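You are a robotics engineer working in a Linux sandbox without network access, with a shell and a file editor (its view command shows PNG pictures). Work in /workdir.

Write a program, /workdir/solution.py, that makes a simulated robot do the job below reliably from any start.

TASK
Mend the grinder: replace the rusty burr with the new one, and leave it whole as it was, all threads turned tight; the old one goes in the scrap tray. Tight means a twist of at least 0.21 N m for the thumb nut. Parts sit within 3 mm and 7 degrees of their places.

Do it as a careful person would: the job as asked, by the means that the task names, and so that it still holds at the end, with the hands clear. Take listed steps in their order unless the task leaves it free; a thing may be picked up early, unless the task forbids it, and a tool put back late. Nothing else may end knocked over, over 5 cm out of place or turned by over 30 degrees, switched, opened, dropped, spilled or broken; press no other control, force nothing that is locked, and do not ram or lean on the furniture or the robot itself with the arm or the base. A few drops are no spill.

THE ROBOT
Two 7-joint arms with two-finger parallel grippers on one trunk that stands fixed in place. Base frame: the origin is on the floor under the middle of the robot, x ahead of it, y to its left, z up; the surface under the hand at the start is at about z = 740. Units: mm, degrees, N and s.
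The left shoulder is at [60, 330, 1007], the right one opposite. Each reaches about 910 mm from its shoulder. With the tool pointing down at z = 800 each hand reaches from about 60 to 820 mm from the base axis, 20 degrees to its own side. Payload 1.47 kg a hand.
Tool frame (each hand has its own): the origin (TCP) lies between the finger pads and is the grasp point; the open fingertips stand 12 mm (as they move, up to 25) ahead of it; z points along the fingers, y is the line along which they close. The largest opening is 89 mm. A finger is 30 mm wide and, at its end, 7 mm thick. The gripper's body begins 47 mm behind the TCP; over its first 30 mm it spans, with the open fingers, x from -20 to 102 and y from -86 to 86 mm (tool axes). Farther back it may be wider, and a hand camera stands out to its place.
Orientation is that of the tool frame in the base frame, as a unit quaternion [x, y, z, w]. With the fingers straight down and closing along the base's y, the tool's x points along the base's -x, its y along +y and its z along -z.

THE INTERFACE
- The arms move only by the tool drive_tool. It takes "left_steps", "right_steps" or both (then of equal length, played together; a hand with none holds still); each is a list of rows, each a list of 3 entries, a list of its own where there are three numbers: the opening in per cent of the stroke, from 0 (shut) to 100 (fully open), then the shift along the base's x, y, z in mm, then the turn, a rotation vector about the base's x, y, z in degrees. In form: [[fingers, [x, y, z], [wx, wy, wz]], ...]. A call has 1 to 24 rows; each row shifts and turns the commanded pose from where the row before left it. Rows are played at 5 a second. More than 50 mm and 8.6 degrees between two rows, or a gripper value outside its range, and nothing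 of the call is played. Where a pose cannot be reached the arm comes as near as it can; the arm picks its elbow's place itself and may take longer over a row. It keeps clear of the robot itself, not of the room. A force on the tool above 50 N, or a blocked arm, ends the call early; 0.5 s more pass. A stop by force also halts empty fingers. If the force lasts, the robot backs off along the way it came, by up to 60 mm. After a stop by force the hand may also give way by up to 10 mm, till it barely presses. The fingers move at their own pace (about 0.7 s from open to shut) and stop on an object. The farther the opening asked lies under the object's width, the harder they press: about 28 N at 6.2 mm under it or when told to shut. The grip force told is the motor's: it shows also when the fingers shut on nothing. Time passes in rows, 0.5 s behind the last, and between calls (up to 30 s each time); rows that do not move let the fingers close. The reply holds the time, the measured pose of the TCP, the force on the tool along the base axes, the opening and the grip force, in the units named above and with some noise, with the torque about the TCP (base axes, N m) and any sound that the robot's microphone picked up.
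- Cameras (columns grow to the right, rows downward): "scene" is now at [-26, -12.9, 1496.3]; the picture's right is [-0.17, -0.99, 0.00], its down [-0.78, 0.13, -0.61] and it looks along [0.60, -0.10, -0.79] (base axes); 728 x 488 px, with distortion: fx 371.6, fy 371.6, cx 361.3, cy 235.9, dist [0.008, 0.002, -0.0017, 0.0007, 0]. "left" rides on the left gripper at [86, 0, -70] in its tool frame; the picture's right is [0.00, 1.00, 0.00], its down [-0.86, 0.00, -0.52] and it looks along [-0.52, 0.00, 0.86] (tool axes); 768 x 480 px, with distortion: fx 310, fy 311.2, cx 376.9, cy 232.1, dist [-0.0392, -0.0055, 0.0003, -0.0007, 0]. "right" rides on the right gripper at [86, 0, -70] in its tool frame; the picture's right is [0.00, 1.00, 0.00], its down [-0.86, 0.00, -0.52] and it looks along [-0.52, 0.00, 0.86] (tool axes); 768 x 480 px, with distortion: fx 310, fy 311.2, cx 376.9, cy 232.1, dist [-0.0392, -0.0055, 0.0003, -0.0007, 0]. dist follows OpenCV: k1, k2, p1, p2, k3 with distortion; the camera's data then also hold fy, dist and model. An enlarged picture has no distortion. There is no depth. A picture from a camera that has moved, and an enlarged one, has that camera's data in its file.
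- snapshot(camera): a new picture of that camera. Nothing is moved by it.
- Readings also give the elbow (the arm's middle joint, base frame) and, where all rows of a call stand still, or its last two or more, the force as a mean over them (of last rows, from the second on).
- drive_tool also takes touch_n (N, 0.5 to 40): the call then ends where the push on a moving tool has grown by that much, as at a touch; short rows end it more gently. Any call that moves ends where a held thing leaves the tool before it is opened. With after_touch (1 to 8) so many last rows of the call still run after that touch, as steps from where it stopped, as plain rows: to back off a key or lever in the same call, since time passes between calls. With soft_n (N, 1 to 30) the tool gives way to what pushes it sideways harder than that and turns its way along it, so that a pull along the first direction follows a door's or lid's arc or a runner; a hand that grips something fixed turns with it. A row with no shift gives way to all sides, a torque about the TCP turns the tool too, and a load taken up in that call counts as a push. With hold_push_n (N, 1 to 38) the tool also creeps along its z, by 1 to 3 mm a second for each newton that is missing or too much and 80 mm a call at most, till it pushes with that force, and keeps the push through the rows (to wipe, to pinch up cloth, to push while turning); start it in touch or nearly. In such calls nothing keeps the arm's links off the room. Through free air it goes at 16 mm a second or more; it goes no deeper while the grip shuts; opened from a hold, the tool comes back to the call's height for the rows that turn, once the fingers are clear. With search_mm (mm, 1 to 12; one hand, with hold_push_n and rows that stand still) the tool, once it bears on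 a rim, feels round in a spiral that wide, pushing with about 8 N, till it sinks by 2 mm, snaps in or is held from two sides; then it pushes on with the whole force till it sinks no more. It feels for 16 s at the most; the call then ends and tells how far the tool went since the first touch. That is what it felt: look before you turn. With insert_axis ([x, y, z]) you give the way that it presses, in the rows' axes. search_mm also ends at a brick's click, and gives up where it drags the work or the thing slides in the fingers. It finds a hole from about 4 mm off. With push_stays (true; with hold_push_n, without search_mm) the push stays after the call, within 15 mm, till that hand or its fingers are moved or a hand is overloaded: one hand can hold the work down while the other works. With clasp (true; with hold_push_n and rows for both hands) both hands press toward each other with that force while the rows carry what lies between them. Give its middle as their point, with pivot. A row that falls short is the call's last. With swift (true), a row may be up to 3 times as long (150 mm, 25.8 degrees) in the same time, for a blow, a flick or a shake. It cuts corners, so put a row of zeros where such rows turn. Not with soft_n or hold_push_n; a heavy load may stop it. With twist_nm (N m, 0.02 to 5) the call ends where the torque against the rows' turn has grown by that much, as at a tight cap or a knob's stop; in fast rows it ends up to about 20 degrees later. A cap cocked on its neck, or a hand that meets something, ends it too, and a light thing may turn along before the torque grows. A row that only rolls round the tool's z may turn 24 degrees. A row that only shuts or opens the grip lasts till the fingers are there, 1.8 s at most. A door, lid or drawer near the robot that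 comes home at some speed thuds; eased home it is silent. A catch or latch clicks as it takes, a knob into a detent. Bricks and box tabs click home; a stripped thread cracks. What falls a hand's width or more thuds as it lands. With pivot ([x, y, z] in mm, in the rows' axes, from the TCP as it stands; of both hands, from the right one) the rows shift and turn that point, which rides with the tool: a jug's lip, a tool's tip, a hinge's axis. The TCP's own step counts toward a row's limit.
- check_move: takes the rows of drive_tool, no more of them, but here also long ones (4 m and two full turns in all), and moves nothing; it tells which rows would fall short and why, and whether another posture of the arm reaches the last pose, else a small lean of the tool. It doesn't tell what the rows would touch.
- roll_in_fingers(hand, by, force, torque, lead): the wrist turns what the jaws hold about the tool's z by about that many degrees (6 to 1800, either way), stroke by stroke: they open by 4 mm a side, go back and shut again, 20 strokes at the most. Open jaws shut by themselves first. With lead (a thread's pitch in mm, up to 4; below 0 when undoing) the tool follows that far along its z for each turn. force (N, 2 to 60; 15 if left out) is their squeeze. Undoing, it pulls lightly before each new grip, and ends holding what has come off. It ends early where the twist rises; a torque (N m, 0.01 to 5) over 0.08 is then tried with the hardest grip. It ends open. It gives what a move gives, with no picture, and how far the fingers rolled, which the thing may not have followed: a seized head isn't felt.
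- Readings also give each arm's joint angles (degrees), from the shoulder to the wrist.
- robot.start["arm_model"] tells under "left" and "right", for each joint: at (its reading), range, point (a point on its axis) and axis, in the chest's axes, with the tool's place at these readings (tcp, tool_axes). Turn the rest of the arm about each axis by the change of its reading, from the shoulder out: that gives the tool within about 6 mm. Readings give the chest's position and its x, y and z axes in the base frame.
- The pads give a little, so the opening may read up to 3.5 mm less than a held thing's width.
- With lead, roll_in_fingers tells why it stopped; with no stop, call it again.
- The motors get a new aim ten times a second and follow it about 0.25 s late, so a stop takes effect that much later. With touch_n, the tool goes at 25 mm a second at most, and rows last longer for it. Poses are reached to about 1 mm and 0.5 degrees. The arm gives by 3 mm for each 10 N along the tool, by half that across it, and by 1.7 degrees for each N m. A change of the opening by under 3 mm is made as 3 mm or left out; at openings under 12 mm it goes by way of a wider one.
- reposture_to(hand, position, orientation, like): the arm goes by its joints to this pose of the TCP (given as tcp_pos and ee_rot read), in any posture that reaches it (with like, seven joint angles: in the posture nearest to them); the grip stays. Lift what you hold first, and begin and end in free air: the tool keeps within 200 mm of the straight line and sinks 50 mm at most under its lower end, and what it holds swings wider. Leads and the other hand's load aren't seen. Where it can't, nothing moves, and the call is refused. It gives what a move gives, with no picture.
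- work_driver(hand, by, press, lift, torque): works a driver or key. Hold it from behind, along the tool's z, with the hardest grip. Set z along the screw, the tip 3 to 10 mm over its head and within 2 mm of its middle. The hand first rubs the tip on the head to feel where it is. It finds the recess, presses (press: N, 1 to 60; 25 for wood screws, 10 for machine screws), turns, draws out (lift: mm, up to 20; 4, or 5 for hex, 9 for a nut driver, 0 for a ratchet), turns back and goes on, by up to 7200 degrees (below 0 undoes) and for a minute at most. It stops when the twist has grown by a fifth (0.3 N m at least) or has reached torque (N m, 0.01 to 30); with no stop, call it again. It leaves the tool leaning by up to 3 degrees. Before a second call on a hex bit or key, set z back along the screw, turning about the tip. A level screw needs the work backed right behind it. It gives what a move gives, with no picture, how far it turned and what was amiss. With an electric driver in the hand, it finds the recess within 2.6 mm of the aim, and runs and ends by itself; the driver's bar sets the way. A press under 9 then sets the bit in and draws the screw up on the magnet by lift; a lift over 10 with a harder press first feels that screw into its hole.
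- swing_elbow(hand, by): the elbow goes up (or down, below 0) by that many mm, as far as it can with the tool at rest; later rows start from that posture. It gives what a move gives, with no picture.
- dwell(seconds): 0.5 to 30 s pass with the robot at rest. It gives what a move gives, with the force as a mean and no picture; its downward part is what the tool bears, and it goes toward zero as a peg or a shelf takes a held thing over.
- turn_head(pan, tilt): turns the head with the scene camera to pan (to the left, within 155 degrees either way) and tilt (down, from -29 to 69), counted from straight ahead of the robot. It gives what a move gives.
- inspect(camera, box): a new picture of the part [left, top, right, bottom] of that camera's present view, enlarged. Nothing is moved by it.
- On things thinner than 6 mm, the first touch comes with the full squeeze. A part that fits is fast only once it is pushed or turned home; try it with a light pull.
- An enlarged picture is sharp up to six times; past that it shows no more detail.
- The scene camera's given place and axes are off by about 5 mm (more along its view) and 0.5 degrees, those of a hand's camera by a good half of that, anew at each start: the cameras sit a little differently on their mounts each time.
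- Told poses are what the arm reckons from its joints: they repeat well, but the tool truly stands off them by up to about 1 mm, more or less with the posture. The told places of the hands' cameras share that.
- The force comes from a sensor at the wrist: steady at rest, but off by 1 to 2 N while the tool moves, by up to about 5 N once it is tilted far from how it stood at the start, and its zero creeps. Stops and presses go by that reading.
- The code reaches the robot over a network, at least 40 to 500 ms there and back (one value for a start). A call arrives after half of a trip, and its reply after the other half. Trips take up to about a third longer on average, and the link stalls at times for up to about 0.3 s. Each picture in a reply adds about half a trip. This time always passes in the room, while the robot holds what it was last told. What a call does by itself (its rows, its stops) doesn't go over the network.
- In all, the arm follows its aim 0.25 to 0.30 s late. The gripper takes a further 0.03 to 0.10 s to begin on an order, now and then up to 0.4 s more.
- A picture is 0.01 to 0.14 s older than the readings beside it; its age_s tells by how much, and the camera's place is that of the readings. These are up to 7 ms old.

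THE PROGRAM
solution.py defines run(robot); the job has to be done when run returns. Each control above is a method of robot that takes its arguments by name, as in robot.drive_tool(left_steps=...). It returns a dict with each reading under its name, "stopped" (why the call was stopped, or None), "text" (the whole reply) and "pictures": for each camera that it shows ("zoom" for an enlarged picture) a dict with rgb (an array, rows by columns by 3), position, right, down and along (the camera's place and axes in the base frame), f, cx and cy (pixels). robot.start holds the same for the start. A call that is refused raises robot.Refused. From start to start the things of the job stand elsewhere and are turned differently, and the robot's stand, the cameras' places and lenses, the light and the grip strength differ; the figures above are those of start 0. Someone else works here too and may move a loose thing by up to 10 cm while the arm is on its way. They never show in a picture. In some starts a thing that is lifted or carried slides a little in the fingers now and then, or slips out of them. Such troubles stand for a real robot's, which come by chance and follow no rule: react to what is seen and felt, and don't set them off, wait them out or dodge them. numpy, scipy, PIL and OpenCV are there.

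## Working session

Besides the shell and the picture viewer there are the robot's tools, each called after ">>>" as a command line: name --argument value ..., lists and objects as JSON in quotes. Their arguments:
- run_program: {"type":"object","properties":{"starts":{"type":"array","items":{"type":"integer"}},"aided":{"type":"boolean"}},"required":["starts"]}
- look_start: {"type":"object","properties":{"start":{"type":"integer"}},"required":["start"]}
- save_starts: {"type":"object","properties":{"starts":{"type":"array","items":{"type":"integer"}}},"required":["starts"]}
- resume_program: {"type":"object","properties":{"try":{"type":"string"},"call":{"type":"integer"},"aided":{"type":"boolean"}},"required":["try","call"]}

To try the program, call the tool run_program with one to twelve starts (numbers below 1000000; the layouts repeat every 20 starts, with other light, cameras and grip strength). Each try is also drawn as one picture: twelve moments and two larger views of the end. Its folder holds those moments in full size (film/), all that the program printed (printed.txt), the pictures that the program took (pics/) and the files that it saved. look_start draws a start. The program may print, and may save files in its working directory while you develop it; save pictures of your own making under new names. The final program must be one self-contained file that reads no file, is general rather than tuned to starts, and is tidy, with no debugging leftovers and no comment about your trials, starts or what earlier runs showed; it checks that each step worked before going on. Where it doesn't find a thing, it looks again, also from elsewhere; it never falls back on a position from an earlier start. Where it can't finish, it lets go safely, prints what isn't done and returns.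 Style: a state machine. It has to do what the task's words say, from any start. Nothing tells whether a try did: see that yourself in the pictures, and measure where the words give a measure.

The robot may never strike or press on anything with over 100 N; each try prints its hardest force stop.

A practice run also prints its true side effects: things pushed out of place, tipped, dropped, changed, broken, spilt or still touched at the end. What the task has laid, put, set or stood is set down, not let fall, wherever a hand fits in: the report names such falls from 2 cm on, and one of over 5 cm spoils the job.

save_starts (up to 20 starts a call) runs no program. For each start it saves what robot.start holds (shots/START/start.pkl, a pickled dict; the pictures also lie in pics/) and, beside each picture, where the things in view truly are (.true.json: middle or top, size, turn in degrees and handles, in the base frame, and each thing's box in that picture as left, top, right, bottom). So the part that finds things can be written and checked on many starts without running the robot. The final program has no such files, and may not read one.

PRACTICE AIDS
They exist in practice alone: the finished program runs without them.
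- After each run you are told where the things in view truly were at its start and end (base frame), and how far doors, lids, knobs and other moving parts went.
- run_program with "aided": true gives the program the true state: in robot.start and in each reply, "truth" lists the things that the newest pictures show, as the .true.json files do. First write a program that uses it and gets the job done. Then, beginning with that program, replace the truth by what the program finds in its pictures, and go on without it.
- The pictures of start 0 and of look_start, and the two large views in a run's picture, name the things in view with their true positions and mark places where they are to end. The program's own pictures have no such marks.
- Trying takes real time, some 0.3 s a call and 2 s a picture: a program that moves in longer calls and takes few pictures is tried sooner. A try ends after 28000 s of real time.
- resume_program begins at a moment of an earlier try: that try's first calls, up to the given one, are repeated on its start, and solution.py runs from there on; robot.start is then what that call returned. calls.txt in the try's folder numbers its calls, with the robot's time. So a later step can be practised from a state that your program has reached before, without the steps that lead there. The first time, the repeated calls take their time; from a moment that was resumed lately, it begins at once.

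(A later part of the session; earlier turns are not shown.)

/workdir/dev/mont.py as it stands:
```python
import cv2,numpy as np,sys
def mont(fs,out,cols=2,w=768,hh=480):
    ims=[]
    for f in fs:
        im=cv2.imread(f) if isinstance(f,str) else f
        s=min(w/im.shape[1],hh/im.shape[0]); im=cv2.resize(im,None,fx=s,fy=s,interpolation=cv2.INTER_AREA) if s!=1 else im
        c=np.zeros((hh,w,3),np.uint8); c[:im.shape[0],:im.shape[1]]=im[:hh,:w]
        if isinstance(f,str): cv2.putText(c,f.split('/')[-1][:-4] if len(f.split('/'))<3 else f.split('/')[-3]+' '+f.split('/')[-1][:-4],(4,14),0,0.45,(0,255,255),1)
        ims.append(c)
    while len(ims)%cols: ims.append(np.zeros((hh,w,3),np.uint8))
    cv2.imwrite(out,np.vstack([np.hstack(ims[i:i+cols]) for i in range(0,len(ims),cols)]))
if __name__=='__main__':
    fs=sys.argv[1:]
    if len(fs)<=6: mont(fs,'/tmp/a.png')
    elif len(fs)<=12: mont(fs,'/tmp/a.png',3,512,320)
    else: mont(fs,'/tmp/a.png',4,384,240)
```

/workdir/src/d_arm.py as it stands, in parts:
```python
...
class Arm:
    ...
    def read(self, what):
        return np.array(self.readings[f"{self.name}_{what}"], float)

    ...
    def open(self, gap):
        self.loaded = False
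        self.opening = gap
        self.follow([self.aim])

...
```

>>> run_program --starts '[1,2,3,4,5,6]' --aided true

```text
start 1: the program ran to its end; ended at 316 s after 174 calls; force stops 0; side effects: none; picture: runs/017_start1/film.png
truly, at the start (base frame, mm): burr middle [671.0, -85.0, 768.0], turned 172.0 degrees; grinder crank middle [570.0, 2.0, 897.0], turned -90.0 degrees; thumb nut middle [570.0, 40.0, 903.0], turned -90.0 degrees; rusty burr middle [570.0, 40.0, 848.0], turned -90.0 degrees; scrap top [543.0, -192.0, 744.0], turned -61.0 degrees; scrap tray middle [543.0, -192.0, 751.0], turned -61.0 degrees
truly, at the end (base frame, mm): burr middle [671.0, -85.0, 768.0], turned 172.0 degrees; grinder crank middle [370.0, -51.0, 761.0], turned -90.0 degrees; thumb nut middle [410.0, 89.0, 747.0], turned 149.0 degrees; rusty burr middle [538.0, -186.0, 766.0], turned 83.0 degrees; scrap top [543.0, -192.0, 744.0], turned -61.0 degrees
492.7 -96.4 768.6] colour 1.00 TRUE [492.0, -108.0, 762.0] yaw 125.0 tilt 112 (0.1s)
   m043 #152 examine rusty burr 0.24 [512.8 -121.7 740.6 yaw 83.6 tilt 0.3] mid [ 512.8 -121.9  768.6] colour 1.00 TRUE [492.0, -108.0, 762.0] yaw 125.0 tilt 112 (0.3s)
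   m044 #152 examine rusty burr 0.24 [474.6 -90.4 752.1 yaw -32.4 tilt 62.1] mid [ 495.5 -103.7  765.2] colour 1.00 TRUE [492.0, -108.0, 762.0] yaw 125.0 tilt 112 (0.4s)
   m045 #152 examine rusty burr 0.63 [491.8 -83.1 772.6 yaw 88.5 tilt 112.1] mid [ 491.3 -109.   762. ] colour 1.00 TRUE [492.0, -108.0, 762.0] yaw 125.0 tilt 112 (0.3s)
   m046 #152 examine rusty burr 0.15 [497.2 -102.6 796.6 yaw -161.5 tilt 179.6] mid [ 497.3 -102.7  768.6] colour 1.00 TRUE [492.0, -108.0, 762.0] yaw 125.0 tilt 112 (0.2s)
TAKE #152 t=282 cpu=49 right rusty burr tray
   plan right from [ 491. -100.  781.] spin -91 lean 7 to [ 539. -177.  786.] spin -90 lean 7 goal [538.6 -160.6 776.7 yaw 90.0 tilt 112.0] cost 3.4 (0.5s)
   m047 #157 confirm rusty burr 0.50 [491.8 -83.1 773.1 yaw 108.1 tilt 113.1] mid [ 491.4 -108.9  762.1] colour 1.00 TRUE [492.0, -108.0, 762.0] yaw 125.0 tilt 112 (0.4s)
   m048 #160 confirm rusty burr 0.54 [491.7 -82.8 773.2 yaw 124.6 tilt 113.3] mid [ 491.4 -108.6  762.1] colour 1.00 TRUE [492.0, -108.0, 762.0] yaw 125.0 tilt 112 (0.3s)
LIFT #162 t=297 cpu=50 right rusty burr tray
CARRY #163 t=299 cpu=50 right rusty burr tray
   m049 #164 measure_hold rusty burr 0.77 [492.2 -81.9 804.3 yaw 123.6 tilt 112.3] mid [ 491.6 -107.8  793.6] colour 1.00 TRUE [491.0, -108.0, 791.0] yaw 125.0 tilt 111 (0.5s)
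   plan right from - to [ 539. -178.  786.] spin -88 lean 8 goal [538.6 -160.6 776.7 yaw 90.0 tilt 112.0] cost 3.4 (0.1s)
   m050 #167 sweep scrap tray 0.66 [541.9 -192.3 739.4 yaw -60.8 tilt 0.0] mid [ 541.9 -192.3  750.4] colour 1.00 TRUE [543.0, -192.0, 751.0] yaw -61.0 tilt 0 (2.6s)
SET_DOWN #167 t=301 cpu=53 right rusty burr tray
   #169 stopped in row 6 (right hand): the force on t 10 [539.3, -177.6, 787.5] F [-0.2, 0.0, -2.4] T [-0.01, -0.01, 0.0] gap 50.8 J7 -108.2
CHECK #172 t=311 cpu=53 right rusty burr tray
   m051 #173 confirm rusty burr 0.75 [537.6 -160.5 779.2 yaw 82.2 tilt 113.3] mid [ 538.4 -186.3  768.2] colour 1.00 TRUE [538.0, -186.0, 766.0] yaw 83.0 tilt 112 (0.3s)
TAKE #173 t=311 cpu=53 right new burr shaft
Giving up: there is no way to move the new burr.
GIVE_UP #173 t=311 cpu=55 right new burr shaft
Not done: the new burr on the shaft, the crank on the shaft, the thumb nut on and tight.

start 2: the program ran to its end; ended at 1176 s after 614 calls; force stops 0; side effects: none; picture: runs/017_start2/film.png
truly, at the start (base frame, mm): burr middle [429.0, -16.0, 768.0], turned -110.0 degrees; grinder crank middle [570.0, 2.0, 897.0], turned -90.0 degrees; thumb nut middle [570.0, 40.0, 903.0], turned -90.0 degrees; rusty burr middle [570.0, 40.0, 848.0], turned -90.0 degrees; scrap top [621.0, -228.0, 744.0], turned -90.0 degrees
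truly, at the end (base frame, mm): burr middle [570.0, 40.0, 848.0], turned -95.0 degrees; grinder crank middle [570.0, 3.0, 897.0], turned -91.0 degrees; thumb nut middle [570.0, 40.0, 903.0], turned 11.0 degrees; rusty burr middle [634.0, -230.0, 772.0], turned -90.0 degrees; scrap top [621.0, -228.0, 744.0], turned -90.0 degrees
sure_hold crank 0.73 [570.9 39.6 924.2 yaw -90.0 tilt 3.9] mid [570.1   1.2 943.1] colour 1.00 TRUE [569.0, 1.0, 943.0] yaw -91.0 tilt 3 (0.4s)
   hopper trim [-0.    0.05  0.  ]
CHECK #531 t=994 cpu=76 left crank shaft
   hopper trim [-0.03 -0.08  0.  ]
   m110 #532 confirm crank 0.59 [570.0 40.6 875.9 yaw -90.4 tilt 1.3] mid [570.1   3.5 897.4] colour 1.00 TRUE [570.0, 2.0, 896.0] yaw -90.0 tilt 3 (0.3s)
TAKE #532 t=994 cpu=77 left thumb nut shaft
   plan left from [411. 110. 769.] spin 76 lean 1 to [570.  40. 925.] spin 75 lean 0 goal [570.2 40.0 896.6 yaw 119.7 tilt 0.0] cost 0.4 (0.1s)
   m111 #537 confirm thumb nut 0.94 [410.8 110.8 740.7 yaw 120.7 tilt 0.5] mid [410.8 110.8 748.2] colour 1.00 TRUE [410.0, 111.0, 747.0] yaw 31.0 tilt 0 (0.2s)
   m112 #540 confirm thumb nut 0.95 [410.7 110.4 740.7 yaw 120.8 tilt 0.3] mid [410.7 110.4 748.2] colour 1.00 TRUE [410.0, 111.0, 747.0] yaw 31.0 tilt 0 (0.3s)
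LIFT #541 t=1007 cpu=77 left thumb nut shaft
CARRY #542 t=1010 cpu=77 left thumb nut shaft
   m113 #543 measure_hold thumb nut 0.93 [411.0 111.1 770.2 yaw 119.8 tilt 0.8] mid [410.9 111.1 777.7] colour 1.00 TRUE [410.0, 111.0, 777.0] yaw 31.0 tilt 1 (0.4s)
   plan left from - to [570.  39. 925.] spin 76 lean 1 goal [570.2 40.0 896.6 yaw 119.7 tilt 0.0] cost 0.4 (0.0s)
MOUNT #545 t=1014 cpu=78 left thumb nut shaft
   m114 #546 measure_hold thumb nut 0.89 [570.1 39.7 923.2 yaw 120.5 tilt 0.5] mid [570.1  39.6 930.7] colour 1.00 TRUE [570.0, 39.0, 930.0] yaw 31.0 tilt 0 (0.5s)
   hopper trim [-0.07 -0.01  0.  ]
   #549 stopped in row 7 (left hand): the force on th 15 [570.2, 38.8, 938.9] F [0.2, 0.4, -0.8] T [0.08, 0.03, 0.0] gap 28.8 J7 -50.7
   m115 #552 measure_hold thumb nut 0.87 [570.2 39.1 924.5 yaw 119.8 tilt 0.3] mid [570.2  39.1 932. ] colour 1.00 TRUE [570.0, 39.0, 931.0] yaw 30.0 tilt 1 (0.4s)
   hopper trim [0.09 0.08 0.  ]
   #556 stopped in row 11 (left hand): the force on t 15 [569.9, 39.4, 932.4] F [0.2, -0.3, 0.0] T [0.13, -0.01, 0.02] gap 28.8 J7 -50.1
SCREW #557 t=1033 cpu=79 left thumb nut shaft
   #600 stopped in row 2 (left hand): the torque grew 20 [569.8, 39.2, 926.1] F [0.4, 0.2, -0.8] T [0.05, -0.02, -0.09] gap 28.8 J7 121.4
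TIGHTEN #600 t=1153 cpu=79 left thumb nut shaft
   hopper trim [-0.15 -0.2   0.  ]
   m116 #613 confirm thumb nut 0.86 [570.2 39.8 896.4 yaw 100.8 tilt 0.5] mid [570.2  39.9 903.9] colour 1.00 TRUE [570.0, 40.0, 903.0] yaw 11.0 tilt 0 (0.2s)
FINISH #613 t=1170 cpu=79 left thumb nut shaft
The grinder is mended.

start 3: the program ran to its end; ended at 561 s after 266 calls; force stops 0; side effects: none; picture: runs/017_start3/film.png
truly, at the start (base frame, mm): burr middle [380.0, 56.0, 768.0], turned 151.0 degrees; grinder crank middle [570.0, 2.0, 897.0], turned -90.0 degrees; thumb nut middle [570.0, 40.0, 903.0], turned -90.0 degrees; rusty burr middle [570.0, 40.0, 848.0], turned -90.0 degrees; scrap top [633.0, -221.0, 744.0], turned -57.0 degrees
truly, at the end (base frame, mm): burr middle [570.0, 40.0, 848.0], turned -180.0 degrees; grinder crank middle [570.0, 3.0, 897.0], turned -90.0 degrees; thumb nut middle [570.0, 40.0, 903.0], turned 9.0 degrees; rusty burr middle [626.0, -220.0, 772.0], turned -90.0 degrees; scrap top [633.0, -221.0, 744.0], turned -57.0 degrees
ld crank 0.60 [569.4 37.1 923.2 yaw -90.2 tilt 0.5] mid [ 5.691e+02 -2.000e-01  9.444e+02] colour 1.00 TRUE [568.0, 1.0, 946.0] yaw -90.0 tilt 2 (0.4s)
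   hopper trim [1.43 0.77 0.  ]
   #180 stopped in row 12 (right hand): the force on  15 [570.3, 40.1, 920.5] F [-0.1, -0.7, -2.1] T [0.04, -0.01, 0.01] gap 26.1 J7 -65.3
   m038 #183 measure_hold crank 0.59 [570.9 40.7 923.0 yaw -90.1 tilt 0.4] mid [570.9   3.4 944.1] colour 1.00 TRUE [570.0, 4.0, 945.0] yaw -90.0 tilt 1 (0.4s)
   hopper trim [-0.1   0.34  0.  ]
CHECK #189 t=391 cpu=40 right crank shaft
   hopper trim [ 0.12 -0.23  0.  ]
   m039 #190 confirm crank 0.51 [570.5 39.6 875.2 yaw -89.9 tilt 2.0] mid [570.9   1.6 895.1] colour 1.00 TRUE [570.0, 2.0, 896.0] yaw -90.0 tilt 3 (0.3s)
TAKE #190 t=391 cpu=41 right thumb nut shaft
   plan left from [451. 169. 769.] spin 74 lean 1 to [571.  40. 925.] spin 75 lean 0 goal [570.8 39.9 896.4 yaw 119.9 tilt 0.0] cost 0.4 (0.1s)
   m040 #196 confirm thumb nut 0.93 [450.9 169.4 740.3 yaw 118.9 tilt 0.5] mid [450.9 169.4 747.8] colour 1.00 TRUE [451.0, 170.0, 747.0] yaw 29.0 tilt 0 (0.3s)
   m041 #198 confirm thumb nut 0.94 [450.8 168.9 740.1 yaw 119.0 tilt 0.1] mid [450.8 168.9 747.6] colour 1.00 TRUE [451.0, 170.0, 747.0] yaw 29.0 tilt 0 (0.3s)
LIFT #199 t=407 cpu=42 left thumb nut shaft
CARRY #200 t=409 cpu=42 left thumb nut shaft
   m042 #201 measure_hold thumb nut 0.93 [451.8 169.9 769.7 yaw 119.0 tilt 0.7] mid [451.8 169.8 777.2] colour 1.00 TRUE [452.0, 170.0, 777.0] yaw 29.0 tilt 0 (0.4s)
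   plan left from - to [570.  39. 925.] spin 75 lean 0 goal [570.8 39.9 896.4 yaw 119.9 tilt 0.0] cost 0.4 (0.0s)
MOUNT #203 t=414 cpu=42 left thumb nut shaft
   m043 #204 measure_hold thumb nut 0.87 [571.1 40.5 922.2 yaw 119.3 tilt 0.5] mid [571.   40.4 929.7] colour 1.00 TRUE [571.0, 41.0, 930.0] yaw 30.0 tilt 0 (0.4s)
   hopper trim [-1.15 -0.4   0.  ]
   #208 stopped in row 11 (left hand): the force on t 15 [569.5, 39.3, 931.6] F [0.5, -0.5, 1.0] T [0.08, 0.03, 0.01] gap 28.8 J7 -54.8
SCREW #209 t=424 cpu=43 left thumb nut shaft
   #248 stopped in row 20 (left hand): the torque gre 20 [570.0, 40.2, 924.7] F [-0.4, -0.2, 1.0] T [0.0, 0.08, -0.06] gap 29.1 J7 -99.1
TIGHTEN #248 t=530 cpu=43 left thumb nut shaft
   hopper trim [-0.17 -0.13  0.  ]
   m044 #265 confirm thumb nut 0.83 [569.5 39.4 895.8 yaw 98.4 tilt 0.4] mid [569.4  39.5 903.3] colour 1.00 TRUE [570.0, 40.0, 903.0] yaw 9.0 tilt 0 (0.3s)
FINISH #265 t=554 cpu=43 left thumb nut shaft
The grinder is mended.

start 4: the program ran to its end; ended at 331 s after 173 calls; force stops 0; side effects: none; picture: runs/017_start4/film.png
truly, at the start (base frame, mm): burr middle [520.0, 227.0, 768.0], turned 56.0 degrees; grinder crank middle [570.0, 2.0, 897.0], turned -90.0 degrees; thumb nut middle [570.0, 40.0, 903.0], turned -90.0 degrees; rusty burr middle [570.0, 40.0, 848.0], turned -90.0 degrees; scrap top [489.0, -161.0, 744.0], turned -80.0 degrees; scrap tray middle [489.0, -161.0, 751.0], turned -80.0 degrees
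truly, at the end (base frame, mm): burr middle [520.0, 227.0, 768.0], turned 56.0 degrees; grinder crank middle [392.0, 229.0, 761.0], turned -89.0 degrees; thumb nut middle [409.0, 89.0, 747.0], turned 150.0 degrees; rusty burr middle [570.0, 40.0, 848.0], turned -90.0 degrees; scrap top [489.0, -161.0, 744.0], turned -80.0 degrees; scrap tray middle [489.0, -161.0, 751.0], turned -80.0 degrees; leaflet middle [834.0, 168.0, 873.0], turned -105.0 degrees
TRUE [570.0, 40.0, 848.0] yaw -90.0 tilt 0 (0.4s)
   m049 #161 examine rusty burr 0.20 [473.4 -209.8 751.5 yaw 105.1 tilt 61.7] mid [ 466.8 -186.   764.8] colour 1.00 TRUE [570.0, 40.0, 848.0] yaw -90.0 tilt 0 (0.4s)
   m050 #161 examine rusty burr 0.17 [502.2 -235.2 772.4 yaw -70.6 tilt 112.0] mid [ 493.5 -210.7  761.9] colour 1.00 TRUE [570.0, 40.0, 848.0] yaw -90.0 tilt 0 (0.3s)
   m051 #161 examine rusty burr 0.20 [501.6 -175.4 796.2 yaw -96.1 tilt 179.8] mid [ 501.5 -175.4  768.2] colour 1.00 TRUE [570.0, 40.0, 848.0] yaw -90.0 tilt 0 (0.2s)
   m052 #169 examine rusty burr 0.21 [500.6 -123.4 740.3 yaw 12.2 tilt 0.5] mid [ 500.8 -123.6  768.3] colour 1.00 TRUE [570.0, 40.0, 848.0] yaw -90.0 tilt 0 (0.3s)
   m053 #169 examine rusty burr 0.22 [509.8 -103.0 751.7 yaw -88.2 tilt 61.9] mid [ 510.8 -127.7  764.9] colour 1.00 TRUE [570.0, 40.0, 848.0] yaw -90.0 tilt 0 (0.3s)
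   m054 #169 examine rusty burr 0.28 [550.2 -115.1 771.9 yaw 10.4 tilt 110.9] mid [ 524.4 -119.6  761.9] colour 1.00 TRUE [570.0, 40.0, 848.0] yaw -90.0 tilt 0 (0.3s)
   m055 #169 examine rusty burr 0.23 [503.7 -122.3 796.3 yaw -129.2 tilt 179.7] mid [ 503.6 -122.4  768.3] colour 1.00 TRUE [570.0, 40.0, 848.0] yaw -90.0 tilt 0 (0.2s)
   m056 #173 examine rusty burr 0.17 [507.7 -108.7 740.3 yaw 28.7 tilt 0.1] mid [ 507.6 -108.6  768.3] colour 1.00 TRUE [570.0, 40.0, 848.0] yaw -90.0 tilt 0 (0.4s)
   m057 #173 examine rusty burr 0.35 [487.1 -69.4 752.3 yaw -79.0 tilt 63.4] mid [491.8 -94.  764.9] colour 1.00 TRUE [570.0, 40.0, 848.0] yaw -90.0 tilt 0 (0.5s)
   m058 #173 examine rusty burr 0.33 [481.9 -115.1 772.3 yaw -79.4 tilt 111.6] mid [477.3 -89.5 762. ] colour 1.00 TRUE [570.0, 40.0, 848.0] yaw -90.0 tilt 0 (0.4s)
   m059 #173 examine rusty burr 0.16 [505.0 -103.7 796.3 yaw 179.0 tilt 179.5] mid [ 504.7 -103.6  768.3] colour 1.00 TRUE [570.0, 40.0, 848.0] yaw -90.0 tilt 0 (0.2s)
Traceback (most recent call last):
  File "solution.py", line 1760, in run
    try: _Dev.job.run()
         ~~~~~~~~~~~~^^
  File "solution.py", line 1109, in run
    state = state()
  File "solution.py", line 1739, in g
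    return f(self)
  File "solution.py", line 1188, in find
    if self.examine(place):
       ~~~~~~~~~~~~^^^^^^^
  File "solution.py", line 1650, in examine
    weights += np.array([evidence(part, pose, score, view) for pose, score in found])
numpy._core._exceptions._UFuncOutputCastingError: Cannot cast ufunc 'add' output from dtype('float64') to dtype('int64') with casting rule 'same_kind'

start 5: the program ran to its end; ended at 47 s after 11 calls; force stops 0; side effects: none; picture: runs/017_start5/film.png
truly, at the start (base frame, mm): burr middle [622.0, 189.0, 768.0], turned -166.0 degrees; grinder crank middle [570.0, 2.0, 897.0], turned -90.0 degrees; thumb nut middle [570.0, 40.0, 903.0], turned -90.0 degrees; rusty burr middle [570.0, 40.0, 848.0], turned -90.0 degrees; scrap top [499.0, -178.0, 744.0], turned -81.0 degrees; scrap tray middle [499.0, -178.0, 751.0], turned -81.0 degrees
truly, at the end (base frame, mm): burr middle [622.0, 189.0, 768.0], turned -166.0 degrees; grinder crank middle [570.0, 2.0, 897.0], turned -90.0 degrees; thumb nut middle [570.0, 40.0, 903.0], turned -90.0 degrees; rusty burr middle [570.0, 40.0, 848.0], turned -90.0 degrees; scrap top [499.0, -178.0, 744.0], turned -81.0 degrees
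SURVEY #0 t=0 cpu=2 left None None
   m000 #4 sweep grinder 0.58 [557.2 33.2 739.9 yaw 0.1 tilt 0.0] mid [549.2  33.2 825.4] colour 1.00 (10.9s)
   m001 #4 sweep leaflet 0.72 [716.9 36.1 740.0 yaw 9.5 tilt 0.0] mid [812.2  51.9 872.5] colour 1.00 (1.2s)
   m002 #4 sweep scrap tray 0.56 [486.3 -179.9 740.0 yaw -81.7 tilt 0.0] mid [ 486.3 -179.9  751. ] colour 1.00 TRUE [499.0, -178.0, 751.0] yaw -81.0 tilt 0 (5.9s)
CALIBRATE #4 t=7 cpu=20 left None None
   m003 #10 align_camera hopper 0.41 [576.6 43.5 740.0 yaw 0.1 tilt 0.0] mid [576.6  43.5 836.7] colour 1.00 (0.2s)
   m004 #10 align_camera hopper 0.47 [568.8 38.1 740.0 yaw 0.1 tilt 0.0] mid [568.8  38.1 836.7] colour 1.00 (0.2s)
   m005 #10 read_stack crank 0.21 [575.1 40.4 875.8 yaw -91.6 tilt 0.0] mid [574.1   3.1 896.8] colour 1.00 TRUE [570.0, 2.0, 897.0] yaw -90.0 tilt 0 (2.2s)
Giving up: the crank was not seen on the grinder.
GIVE_UP #10 t=39 cpu=23 right None None
Not done: the rusty burr in the scrap tray, the new burr on the shaft, the crank on the shaft, the thumb nut on and tight.

start 6: the program ran to its end; ended at 179 s after 114 calls; force stops 0; side effects: none; picture: runs/017_start6/film.png
truly, at the start (base frame, mm): burr middle [645.0, 174.0, 768.0], turned -82.0 degrees; grinder crank middle [570.0, 2.0, 897.0], turned -90.0 degrees; thumb nut middle [570.0, 40.0, 903.0], turned -90.0 degrees; rusty burr middle [570.0, 40.0, 848.0], turned -90.0 degrees; scrap top [475.0, -134.0, 744.0], turned -85.0 degrees; scrap tray middle [475.0, -134.0, 751.0], turned -85.0 degrees
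truly, at the end (base frame, mm): burr middle [645.0, 174.0, 768.0], turned -82.0 degrees; grinder crank middle [570.0, 2.0, 897.0], turned -90.0 degrees; thumb nut middle [570.0, 40.0, 903.0], turned -90.0 degrees; rusty burr middle [570.0, 40.0, 848.0], turned -90.0 degrees; scrap top [475.0, -134.0, 744.0], turned -85.0 degrees; scrap tray middle [475.0, -134.0, 751.0], turned -85.0 degrees
288.3 741.1 yaw -87.7 tilt 0.0] mid [ 166.1 -325.6  762.1] colour 1.00 TRUE [570.0, 2.0, 897.0] yaw -90.0 tilt 0 (0.8s)
   m045 #104 examine crank 0.19 [192.0 -407.4 754.1 yaw 89.9 tilt 90.0] mid [ 213.1 -370.1  754.1] colour 0.90 TRUE [570.0, 2.0, 897.0] yaw -90.0 tilt 0 (0.7s)
   m046 #104 examine crank 0.19 [186.9 -215.8 754.1 yaw -90.2 tilt 89.9] mid [ 207.7 -253.2  754.1] colour 1.00 TRUE [570.0, 2.0, 897.0] yaw -90.0 tilt 0 (0.6s)
   m047 #108 examine crank 0.19 [175.5 -227.0 741.1 yaw -97.7 tilt 0.2] mid [ 170.6 -264.   762.1] colour 1.00 TRUE [570.0, 2.0, 897.0] yaw -90.0 tilt 0 (0.8s)
   m048 #108 examine crank 0.18 [194.1 -223.5 754.2 yaw 91.0 tilt 90.3] mid [ 214.4 -185.7  754.1] colour 0.88 TRUE [570.0, 2.0, 897.0] yaw -90.0 tilt 0 (0.8s)
   m049 #108 examine crank 0.22 [192.9 -176.5 754.2 yaw -90.1 tilt 90.1] mid [ 213.9 -213.9  754.1] colour 1.00 TRUE [570.0, 2.0, 897.0] yaw -90.0 tilt 0 (0.7s)
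   m050 #111 examine crank 0.22 [195.5 -222.5 741.2 yaw 92.3 tilt 0.2] mid [ 194.  -185.2  762.1] colour 1.00 TRUE [570.0, 2.0, 897.0] yaw -90.0 tilt 0 (0.7s)
   m051 #111 examine crank 0.24 [165.4 -197.1 754.1 yaw -90.2 tilt 90.0] mid [ 144.3 -234.3  754.1] colour 1.00 TRUE [570.0, 2.0, 897.0] yaw -90.0 tilt 0 (0.5s)
   m052 #111 examine crank 0.23 [165.0 -303.8 754.1 yaw 89.8 tilt 90.0] mid [ 144.2 -266.4  754.1] colour 1.00 TRUE [570.0, 2.0, 897.0] yaw -90.0 tilt 0 (0.5s)
   m053 #114 examine crank 0.20 [170.8 -182.9 741.1 yaw -93.2 tilt 0.1] mid [ 168.8 -220.2  762.1] colour 1.00 TRUE [570.0, 2.0, 897.0] yaw -90.0 tilt 0 (0.7s)
   m054 #114 examine crank 0.23 [157.6 -226.3 753.5 yaw 89.7 tilt 88.5] mid [ 178.8 -189.   754. ] colour 1.00 TRUE [570.0, 2.0, 897.0] yaw -90.0 tilt 0 (0.6s)
   m055 #114 examine crank 0.50 [199.4 -225.2 753.4 yaw 89.7 tilt 88.0] mid [ 178.6 -187.7  754.1] colour 1.00 TRUE [570.0, 2.0, 897.0] yaw -90.0 tilt 0 (0.6s)
Traceback (most recent call last):
  File "solution.py", line 1760, in run
    try: _Dev.job.run()
         ~~~~~~~~~~~~^^
  File "solution.py", line 1109, in run
    state = state()
  File "solution.py", line 1739, in g
    return f(self)
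  File "solution.py", line 1188, in find
    if self.examine(place):
       ~~~~~~~~~~~~^^^^^^^
  File "solution.py", line 1650, in examine
    weights += np.array([evidence(part, pose, score, view) for pose, score in found])
numpy._core._exceptions._UFuncOutputCastingError: Cannot cast ufunc 'add' output from dtype('float64') to dtype('int64') with casting rule 'same_kind'
```

```bash
cd /workdir && cat > dev/short.py <<'EOF'
import sys,re,os
d='/workdir/runs/'+sys.argv[1]
f=d+'/log.txt' if os.path.exists(d+'/log.txt') else d+'/printed.txt'
L=open(f).read().split('\n')
a=int(sys.argv[2]) if len(sys.argv)>2 else 0; b=int(sys.argv[3]) if len(sys.argv)>3 else 10**9
n=0
for l in L:
    m=re.search(r'#(\d+)',l)
    if m: n=int(m.group(1))
    if not a<=n<=b: continue
    l=re.sub(r' mid \[[^\]]*\]','',l); l=l.replace(' colour 1.00','').replace('.0,',',').replace('.0]',']').replace('stopped in row','stop').replace(' hand): the force on th',')')
    l=re.sub(r' \(\d+\.\ds\)$','',l); l=re.sub(r' cpu=\d+','',l)
    print(l.strip()[:170])
EOF
python dev/short.py 017_start2 | grep -v "^#.*stop\|trim" | cut -c1-130 | awk 'NR<=130'
```

```text
SURVEY #0 t=0 left None None
m000 #4 sweep grinder 0.60 [561.6 33.2 739.7 yaw 0.3 tilt 0]
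m001 #4 sweep leaflet 0.80 [706.3 229.3 739.9 yaw -13.9 tilt 0]
m002 #4 sweep scrap tray 0.56 [612.0 -229.4 740.1 yaw -89.6 tilt 0]
CALIBRATE #4 t=7 left None None
m003 #10 align_camera hopper 0.71 [572.9 37.6 740.0 yaw 0.3 tilt 0]
m004 #10 align_camera hopper 0.79 [568.7 37.6 740.0 yaw 0.3 tilt 0]
m005 #10 read_stack crank 0.54 [570.7 37.9 875.9 yaw -90.3 tilt 0.2] TRUE [570, 2, 897] yaw -90.0 tilt 0
m006 #10 read_stack thumb nut 0.74 [570.8 37.8 895.6 yaw 0.1 tilt 0] TRUE [570, 40, 903] yaw -90.0 tilt 0
camera right [0.59 1.54 2.58] [ 0.11 -0.02  0.01] grinder [570.85  37.81 740.11] hopper 0.87
camera right [0.6  1.26 2.99] [ 0.1  -0.02  0.02] grinder [570.85  37.82 740.6 ] hopper 0.87
m009 #21 align_camera hopper 0.87 [568.4 38.3 740.6 yaw 0.3 tilt 0]
m010 #21 align_camera hopper 0.89 [571.9 40.5 740.6 yaw 0.3 tilt 0]
camera left [-0.   -1.57 -1.21] [ 0.02 -0.12 -0.13] grinder [570.22  39.46 740.6 ] hopper 0.85
FIND #21 t=72 left new burr None
m012 #25 examine new burr 0.92 [428.9 -16.1 740.6 yaw 70.2 tilt 0.1] TRUE [429, -16, 768] yaw -110.0 tilt 0
m013 #25 examine new burr 0.20 [438.5 12.1 752.3 yaw -128.7 tilt 61] TRUE [429, -16, 768] yaw -110.0 tilt 0
m014 #25 examine new burr 0.21 [424.5 -37.6 772.5 yaw -106.0 tilt 111.6] TRUE [429, -16, 768] yaw -110.0 tilt 0
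m015 #25 examine new burr 0.20 [429.5 -22.6 796.6 yaw -167.7 tilt 179.8] TRUE [429, -16, 768] yaw -110.0 tilt 0
TAKE #25 t=77 left thumb nut table
plan left from [570.  39. 925.] spin 75 lean 0 to [410. 110. 769.] spin 75 lean 0 goal [410.0 110.0 740.6 yaw -0.3 tilt 0] cost 0.
m016 #29 confirm thumb nut 0.86 [570.5 39.6 896.7 yaw 0.1 tilt 0.3] TRUE [570, 40, 903] yaw -90.0 tilt 0
m017 #32 confirm thumb nut 0.86 [570.4 39.2 896.4 yaw 0.0 tilt 0.3] TRUE [570, 40, 903] yaw -90.0 tilt 0
UNSCREW #32 t=87 left thumb nut table
LIFT #91 t=212 left thumb nut table
CARRY #92 t=214 left thumb nut table
m018 #93 measure_hold thumb nut 0.90 [571.0 39.7 944.2 yaw -121.1 tilt 0.4] TRUE [570, 40, 951] yaw 150.0 tilt 0
plan left from - to [410. 111. 770.] spin 136 lean 0 goal [410.0 110.0 740.6 yaw 119.7 tilt 0] cost 0.4
SET_DOWN #96 t=222 left thumb nut table
CHECK #101 t=231 left thumb nut table
m019 #102 confirm thumb nut 0.93 [410.7 110.3 740.6 yaw 120.5 tilt 0.6] TRUE [410, 111, 747] yaw 31.0 tilt 0
TAKE #102 t=231 left crank table
plan right from [570.  39. 906.] spin -90 lean 0 to [ 430. -133.  770.] spin -90 lean 0 goal [430.2 -132.7 740.6 yaw -90.3 tilt 0]
m020 #108 confirm crank 0.58 [570.2 36.7 872.8 yaw -90.3 tilt 1.6] TRUE [570, 2, 896] yaw -90.0 tilt 3
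m021 #111 confirm crank 0.57 [570.5 36.4 875.8 yaw -90.0 tilt 0.5] TRUE [570, 2, 896] yaw -90.0 tilt 3
TAKE #112 t=250 right crank table
plan right from [571.  38. 905.] spin -90 lean 0 to [ 430. -133.  770.] spin -90 lean 0 goal [430.2 -132.7 740.6 yaw -90.3 tilt 0]
m022 #116 confirm crank 0.63 [570.8 37.4 875.9 yaw -89.9 tilt 2.9] TRUE [570, 2, 896] yaw -90.0 tilt 3
m023 #118 confirm crank 0.55 [570.6 36.5 875.7 yaw -89.6 tilt 1.3] TRUE [570, 2, 896] yaw -90.0 tilt 3
LIFT #119 t=259 right crank table
CARRY #120 t=262 right crank table
m024 #121 measure_hold crank 0.66 [569.9 37.9 926.3 yaw -90.0 tilt 3.1] TRUE [569, 2, 945] yaw -90.0 tilt 3
plan right from - to [ 431. -131.  770.] spin -90 lean 3 goal [430.2 -132.7 740.6 yaw -90.3 tilt 0] cost 0.0
SET_DOWN #123 t=267 right crank table
CHECK #128 t=276 right crank table
m025 #129 confirm crank 0.78 [429.9 -132.1 739.8 yaw -90.3 tilt 1.5] TRUE [430, -167, 761] yaw -90.0 tilt 0
TAKE #129 t=276 right rusty burr tray
plan right from [571.  37. 881.] spin -90 lean 0 to [ 621. -223.  805.] spin -90 lean 0 goal [620.6 -223.1 744.6 yaw -90.0 tilt 0]
m026 #135 confirm rusty burr 0.70 [570.9 37.7 820.3 yaw -90.3 tilt 0.2] TRUE [570, 40, 848] yaw -90.0 tilt 0
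m027 #137 confirm rusty burr 0.75 [570.8 37.5 820.3 yaw -90.4 tilt 0.3] TRUE [570, 40, 848] yaw -90.0 tilt 0
LIFT #138 t=290 right rusty burr tray
CARRY #139 t=295 right rusty burr tray
m028 #140 measure_hold rusty burr 0.69 [571.6 39.1 923.8 yaw -90.5 tilt 1] TRUE [570, 40, 951] yaw -90.0 tilt 0
plan right from - to [ 621. -224.  804.] spin -90 lean 1 goal [620.6 -223.1 744.6 yaw -90.0 tilt 0] cost 0.0
m029 #143 sweep scrap tray 0.65 [633.3 -231.2 740.0 yaw -91.2 tilt 0] TRUE [621, -228, 751] yaw -90.0 tilt 0
CARRY #143 t=302 right rusty burr tray
m030 #144 measure_hold rusty burr 0.73 [618.6 -223.6 769.1 yaw -88.4 tilt 1.6] TRUE [619, -222, 796] yaw -88.0 tilt 1
plan right from - to [ 634. -232.  806.] spin -92 lean 2 goal [633.3 -231.2 744.6 yaw -90.0 tilt 0] cost 0.0
m031 #147 sweep scrap tray 0.68 [634.5 -233.2 739.6 yaw -90.3 tilt 0] TRUE [621, -228, 751] yaw -90.0 tilt 0
SET_DOWN #147 t=309 right rusty burr tray
CHECK #152 t=322 right rusty burr tray
m032 #153 confirm rusty burr 0.65 [634.7 -230.8 745.4 yaw -89.5 tilt 1.3] TRUE [634, -230, 772] yaw -90.0 tilt 0
TAKE #153 t=322 right new burr shaft
plan left from [429. -16. 801.] spin 70 lean 0 to [571.  37. 881.] spin 90 lean 0 goal [570.8 37.4 820.6 yaw 89.7 tilt 0] cost 0.0
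m033 #158 confirm new burr 0.95 [429.1 -15.5 740.5 yaw 70.3 tilt 0] TRUE [429, -16, 768] yaw -110.0 tilt 0
m034 #160 confirm new burr 0.87 [429.3 -15.3 740.5 yaw 70.3 tilt 0] TRUE [429, -16, 768] yaw -110.0 tilt 0
LIFT #162 t=339 left new burr shaft
CARRY #163 t=342 left new burr shaft
m035 #164 measure_hold new burr 0.88 [429.5 -15.0 770.7 yaw 70.3 tilt 0.1] TRUE [429, -15, 798] yaw -110.0 tilt 0
plan left from - to [570.  38. 881.] spin 89 lean 0 goal [570.8 37.4 820.6 yaw 89.7 tilt 0] cost 0.0
MOUNT #166 t=347 left new burr shaft
m036 #167 measure_hold new burr 0.81 [571.1 38.9 922.7 yaw 88.8 tilt 0.5] TRUE [571, 38, 950] yaw -91.0 tilt 0
m037 #173 measure_hold new burr 0.82 [571.3 39.5 924.4 yaw 89.5 tilt 3.7] TRUE [571, 37, 952] yaw -90.0 tilt 4
m038 #180 measure_hold new burr 0.87 [570.8 39.3 925.3 yaw 90.0 tilt 3.7] TRUE [570, 37, 953] yaw -90.0 tilt 4
m039 #186 measure_hold new burr 0.88 [570.7 39.8 923.8 yaw 92.1 tilt 4.3] TRUE [570, 38, 951] yaw -88.0 tilt 4
m040 #192 measure_hold new burr 0.89 [570.2 39.9 924.5 yaw 87.8 tilt 3.2] TRUE [570, 38, 952] yaw -92.0 tilt 3
m041 #198 measure_hold new burr 0.89 [570.9 38.7 924.2 yaw 94.5 tilt 3.1] TRUE [571, 37, 952] yaw -85.0 tilt 3
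CARRY #203 t=418 left new burr table
m042 #204 measure_hold new burr 0.89 [571.0 39.8 924.8 yaw 86.0 tilt 3.5] TRUE [570, 38, 952] yaw -94.0 tilt 3
plan left from - to [390.  -1. 799.] spin 88 lean 22 goal [390.0 -10.0 740.6 yaw 89.7 tilt 0] cost 0.0
SET_DOWN #206 t=423 left new burr table
CHECK #211 t=432 left new burr table
m043 #212 confirm new burr 0.92 [390.3 -9.7 740.5 yaw 89.3 tilt 0.1] TRUE [390, -10, 768] yaw -91.0 tilt 0
TAKE #212 t=432 left new burr shaft
plan left from [390. -10. 801.] spin 89 lean 0 to [571.  37. 881.] spin 90 lean 0 goal [570.8 37.4 820.6 yaw 89.7 tilt 0] cost 0.0
m044 #216 confirm new burr 0.95 [390.4 -9.8 740.4 yaw 89.2 tilt 0] TRUE [390, -10, 768] yaw -91.0 tilt 0
m045 #218 confirm new burr 0.88 [390.4 -9.7 740.3 yaw 89.2 tilt 0.1] TRUE [390, -10, 768] yaw -91.0 tilt 0
LIFT #219 t=442 left new burr shaft
CARRY #220 t=445 left new burr shaft
m046 #221 measure_hold new burr 0.85 [391.0 -9.7 769.5 yaw 89.3 tilt 0.6] TRUE [391, -10, 797] yaw -91.0 tilt 1
plan left from - to [570.  38. 881.] spin 90 lean 1 goal [570.8 37.4 820.6 yaw 89.7 tilt 0] cost 0.0
MOUNT #223 t=450 left new burr shaft
m047 #224 measure_hold new burr 0.80 [571.3 37.7 922.8 yaw 89.6 tilt 0.3] TRUE [571, 37, 951] yaw -90.0 tilt 0
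m048 #229 measure_hold new burr 0.83 [571.9 39.9 923.1 yaw 89.8 tilt 3.6] TRUE [571, 38, 951] yaw -90.0 tilt 4
m049 #235 measure_hold new burr 0.87 [570.3 40.6 923.7 yaw 90.0 tilt 3.4] TRUE [570, 38, 951] yaw -90.0 tilt 3
m050 #240 measure_hold new burr 0.87 [569.9 39.9 925.0 yaw 91.9 tilt 4.2] TRUE [570, 37, 953] yaw -88.0 tilt 4
m051 #247 measure_hold new burr 0.88 [571.4 39.9 924.3 yaw 87.0 tilt 4.5] TRUE [571, 37, 952] yaw -93.0 tilt 4
m052 #254 measure_hold new burr 0.86 [570.8 39.7 924.4 yaw 94.2 tilt 4] TRUE [570, 37, 952] yaw -86.0 tilt 4
CARRY #260 t=518 left new burr table
m053 #261 measure_hold new burr 0.87 [571.3 40.2 922.9 yaw 84.7 tilt 5] TRUE [571, 38, 950] yaw -95.0 tilt 5
plan left from - to [389.  -1. 799.] spin 90 lean 25 goal [390.0 -10.0 740.6 yaw 89.7 tilt 0] cost 0.0
SET_DOWN #263 t=524 left new burr table
CHECK #268 t=533 left new burr table
m054 #269 confirm new burr 0.93 [389.3 -10.0 740.4 yaw 89.6 tilt 0] TRUE [389, -10, 768] yaw -90.0 tilt 0
TAKE #269 t=533 left new burr shaft
plan left from [389. -10. 801.] spin 90 lean 0 to [571.  37. 881.] spin 90 lean 0 goal [570.8 37.4 820.6 yaw 89.7 tilt 0] cost 0.0
m055 #273 confirm new burr 0.95 [389.4 -10.1 740.4 yaw 89.6 tilt 0] TRUE [389, -10, 768] yaw -90.0 tilt 0
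m056 #275 confirm new burr 0.87 [389.4 -9.8 740.6 yaw 89.6 tilt 0.1] TRUE [389, -10, 768] yaw -90.0 tilt 0
LIFT #276 t=543 left new burr shaft
CARRY #277 t=546 left new burr shaft
m057 #278 measure_hold new burr 0.85 [389.8 -10.3 770.4 yaw 89.6 tilt 0.3] TRUE [389, -11, 798] yaw -90.0 tilt 0
plan left from - to [570.  38. 881.] spin 90 lean 0 goal [570.8 37.4 820.6 yaw 89.7 tilt 0] cost 0.0
MOUNT #280 t=551 left new burr shaft
m058 #281 measure_hold new burr 0.81 [570.7 38.2 922.7 yaw 89.6 tilt 0.1] TRUE [570, 38, 950] yaw -90.0 tilt 0
m059 #286 measure_hold new burr 0.83 [571.6 39.7 922.9 yaw 89.7 tilt 3.7] TRUE [571, 38, 951] yaw -90.0 tilt 4
m060 #291 measure_hold new burr 0.84 [571.6 38.2 924.0 yaw 90.3 tilt 1.9] TRUE [571, 37, 952] yaw -90.0 tilt 2
m061 #296 measure_hold new burr 0.87 [570.5 39.9 925.8 yaw 91.6 tilt 2.8] TRUE [570, 38, 953] yaw -88.0 tilt 3
m062 #303 measure_hold new burr 0.88 [572.0 40.0 924.9 yaw 87.4 tilt 3.9] TRUE [572, 38, 952] yaw -93.0 tilt 4
m063 #310 measure_hold new burr 0.89 [570.8 40.4 923.6 yaw 94.2 tilt 3.9] TRUE [570, 38, 951] yaw -86.0 tilt 4
CARRY #314 t=615 left new burr table
m064 #315 measure_hold new burr 0.87 [570.9 40.5 924.2 yaw 85.4 tilt 4.8] TRUE [570, 38, 952] yaw -95.0 tilt 5
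plan left from - to [389.  -2. 799.] spin 90 lean 21 goal [390.0 -10.0 740.6 yaw 89.7 tilt 0] cost 0.0
SET_DOWN #317 t=620 left new burr table
CHECK #322 t=629 left new burr table
m065 #323 confirm new burr 0.92 [390.2 -9.7 740.6 yaw 89.3 tilt 0.1] TRUE [389, -10, 768] yaw -91.0 tilt 0
TAKE #323 t=629 left new burr shaft
plan left from [390. -10. 801.] spin 89 lean 0 to [571.  37. 881.] spin 90 lean 0 goal [570.8 37.4 820.6 yaw 89.7 tilt 0] cost 0.0
m066 #327 confirm new burr 0.95 [389.7 -9.7 740.5 yaw 89.3 tilt 0] TRUE [389, -10, 768] yaw -91.0 tilt 0
m067 #329 confirm new burr 0.87 [390.1 -9.9 740.2 yaw 89.3 tilt 0.1] TRUE [389, -10, 768] yaw -91.0 tilt 0
LIFT #330 t=639 left new burr shaft
```

```bash
cd /workdir && python dev/short.py 017_start2 160 200 | cut -c1-130; python dev/short.py 017_start2 330 535 | grep -v "^m\|plan" | cut -c1-110 | head -90; cd runs/017_start2; python ../../dev/mont.py m036_measure_hold.jpg m037_measure_hold.jpg m029_sweep.jpg m031_sweep.jpg m020_confirm.jpg m022_confirm.jpg
```

```text
m034 #160 confirm new burr 0.87 [429.3 -15.3 740.5 yaw 70.3 tilt 0] TRUE [429, -16, 768] yaw -110.0 tilt 0
LIFT #162 t=339 left new burr shaft
CARRY #163 t=342 left new burr shaft
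m035 #164 measure_hold new burr 0.88 [429.5 -15.0 770.7 yaw 70.3 tilt 0.1] TRUE [429, -15, 798] yaw -110.0 tilt 0
plan left from - to [570.  38. 881.] spin 89 lean 0 goal [570.8 37.4 820.6 yaw 89.7 tilt 0] cost 0.0
MOUNT #166 t=347 left new burr shaft
m036 #167 measure_hold new burr 0.81 [571.1 38.9 922.7 yaw 88.8 tilt 0.5] TRUE [571, 38, 950] yaw -91.0 tilt 0
hopper trim [0. 0. 0.]
#170 stop 17 (left hand): the force on t 24 [570.3, 38.9, 934.6] F [0.2, 2.4, -3.6] T [0.01, 0, 0.06] gap 24.0 J7 -39.3
m037 #173 measure_hold new burr 0.82 [571.3 39.5 924.4 yaw 89.5 tilt 3.7] TRUE [571, 37, 952] yaw -90.0 tilt 4
hopper trim [0. 0. 0.]
#177 stop 17 (left hand): the force on t 24 [570.2, 40.3, 934] F [0.2, 2.5, -1.5] T [0.06, 0.02, -0.03] gap 24.0 J7 -40.0
m038 #180 measure_hold new burr 0.87 [570.8 39.3 925.3 yaw 90.0 tilt 3.7] TRUE [570, 37, 953] yaw -90.0 tilt 4
hopper trim [0. 0. 0.]
#183 stop 15 (left hand): the force on t 24 [570.4, 41.5, 941.4] F [0.4, 0.7, -3.7] T [0.01, 0.02, -0.06] gap 24.0 J7 -39.8
m039 #186 measure_hold new burr 0.88 [570.7 39.8 923.8 yaw 92.1 tilt 4.3] TRUE [570, 38, 951] yaw -88.0 tilt 4
hopper trim [0. 0. 0.]
#189 stop 17 (left hand): the force on t 24 [570.3, 44, 935.1] F [1.1, 1, -4] T [0, 0.04, 0.05] gap 24.0 J7 -45.7
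m040 #192 measure_hold new burr 0.89 [570.2 39.9 924.5 yaw 87.8 tilt 3.2] TRUE [570, 38, 952] yaw -92.0 tilt 3
hopper trim [0. 0. 0.]
#195 stop 5 (left) 24 [570.5, 41.8, 971.2] F [-0.2, -0.5, -2] T [0.09, -0.03, 0.01] gap 24.0 J7 -40.7
m041 #198 measure_hold new burr 0.89 [570.9 38.7 924.2 yaw 94.5 tilt 3.1] TRUE [571, 37, 952] yaw -85.0 tilt 3
hopper trim [0. 0. 0.]
LIFT #330 t=639 left new burr shaft
CARRY #331 t=641 left new burr shaft
MOUNT #334 t=646 left new burr shaft
hopper trim [0. 0. 0.]
#337 stop 11 (left hand): the force on t 24 [570, 37.6, 952] F [0, 0.3, -1.9] T [0.09, 0.06, 0] gap 24.0 J7 -3
hopper trim [0. 0. 0.]
#342 stop 12 (left hand): the force on t 24 [570.4, 39.1, 952] F [0.1, -0.1, -2.5] T [0.05, 0.01, 0] gap 24.0 
hopper trim [0. 0. 0.]
#347 stop 15 (left hand): the force on t 24 [570.3, 41.3, 939.6] F [0.5, 0.1, -4] T [0.07, 0.08, -0.09] gap 24
hopper trim [0. 0. 0.]
#353 stop 15 (left hand): the force on t 24 [570.3, 42.5, 939.9] F [0, -0.7, -3] T [0.13, 0.08, 0.05] gap 24.0
hopper trim [0. 0. 0.]
#359 stop 12 (left hand): the force on t 24 [570, 43.3, 945] F [0.2, 0.3, -2] T [0.09, 0.02, -0.11] gap 24.0 J
hopper trim [0. 0. 0.]
#365 stop 11 (left hand): the force on t 24 [570.2, 43.7, 951.6] F [1, -2.9, -2.5] T [0, 0.05, 0.03] gap 24.0 
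CARRY #367 t=709 left new burr table
SET_DOWN #370 t=715 left new burr table
#372 stop 7 (left) 10 [390.1, -0.9, 799.9] F [0.2, -0.3, -0.9] T [0.09, 0.08, -0.03] gap 24.0 J7 -16.1
CHECK #375 t=723 left new burr table
TAKE #376 t=723 left new burr shaft
LIFT #383 t=734 left new burr shaft
CARRY #384 t=736 left new burr shaft
#387 stop 5 (left hand): the held thing  13 [463, 10.5, 877.2] F [0, -0.6, -0.5] T [0.09, 0.01, -0.01] gap 0.0
The new burr slipped out of the fingers.
RECOVER #387 t=739 left new burr shaft
FIND #390 t=747 left new burr None
TAKE #394 t=750 left new burr shaft
LIFT #401 t=761 left new burr shaft
CARRY #402 t=763 left new burr shaft
MOUNT #405 t=768 left new burr shaft
hopper trim [0. 0. 0.]
#408 stop 6 (left) 24 [569.8, 36.3, 972.9] F [0.2, -1, -2.9] T [0.14, 0.05, -0.01] gap 24.0 J7 -38.2
hopper trim [0. 0. 0.]
#414 stop 12 (left hand): the force on t 24 [569.9, 38.4, 952] F [-0.1, -0.8, -2.6] T [0.12, -0.02, 0] gap 24.
hopper trim [0. 0. 0.]
#420 stop 12 (left hand): the force on t 24 [569.8, 40.2, 951.8] F [0.2, -1.1, -2.5] T [0.16, 0.03, 0] gap 24.
hopper trim [0. 0. 0.]
#427 stop 15 (left hand): the force on t 24 [570.1, 41.9, 941.5] F [0.4, -0.3, -2.8] T [0.01, 0, 0.05] gap 24.
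hopper trim [0. 0. 0.]
#433 stop 13 (left hand): the force on t 24 [569.6, 42.4, 947] F [0.8, 0.1, -2.4] T [0.14, 0, -0.1] gap 24.0 J
hopper trim [-0.43  2.21  0.  ]
CHECK #443 t=838 left new burr shaft
hopper trim [0.2  0.81 0.  ]
TAKE #444 t=838 left crank shaft
LIFT #453 t=855 right crank shaft
CARRY #454 t=858 right crank shaft
MOUNT #457 t=863 right crank shaft
hopper trim [0. 0. 0.]
#462 stop 12 (right hand): the force on  15 [572.7, 38.1, 921.3] F [0.8, -2.3, 0.5] T [-0.13, 0, 0] gap 25.9 J
hopper trim [0. 0. 0.]
#469 stop 12 (right hand): the force on  15 [572.9, 38.2, 921.5] F [0.9, -2.4, 0.4] T [-0.18, 0.07, 0] gap 25.
hopper trim [0. 0. 0.]
#476 stop 12 (right hand): the force on  15 [572.6, 38.1, 921.2] F [1.2, -2.1, 0.5] T [-0.18, 0.08, 0] gap 25.
hopper trim [0. 0. 0.]
#481 stop 12 (right hand): the force on  15 [571.8, 38.5, 921.1] F [0.7, -2.1, -0.1] T [-0.11, 0.08, 0.02] gap
hopper trim [0. 0. 0.]
#488 stop 12 (right hand): the force on  15 [572.7, 39.3, 922.6] F [0.6, -1.7, -0.5] T [-0.09, 0.04, 0.01] gap
hopper trim [0. 0. 0.]
#493 stop 12 (right hand): the force on  15 [572.3, 38.4, 921.2] F [0.6, -2, 0.1] T [-0.15, 0.07, 0.03] gap 25
CARRY #495 t=932 right crank table
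SET_DOWN #498 t=937 right crank table
#500 stop 7 (right hand): the force on t 10 [390.1, -29.3, 769.9] F [0.8, 0.7, -0.3] T [-0.04, 0.13, -0.01] ga
CHECK #503 t=945 right crank table
TAKE #504 t=945 right crank shaft
LIFT #515 t=965 left crank shaft
CARRY #516 t=967 left crank shaft
MOUNT #519 t=972 left crank shaft
hopper trim [-0.29 -0.4   0.  ]
#522 stop 12 (left hand): the force on t 15 [570.1, 38.8, 919.6] F [0, -0.7, -1.4] T [0.16, 0.01, 0.01] gap 25
hopper trim [-0.    0.05  0.  ]
CHECK #531 t=994 left crank shaft
hopper trim [-0.03 -0.08  0.  ]
TAKE #532 t=994 left thumb nut shaft
```

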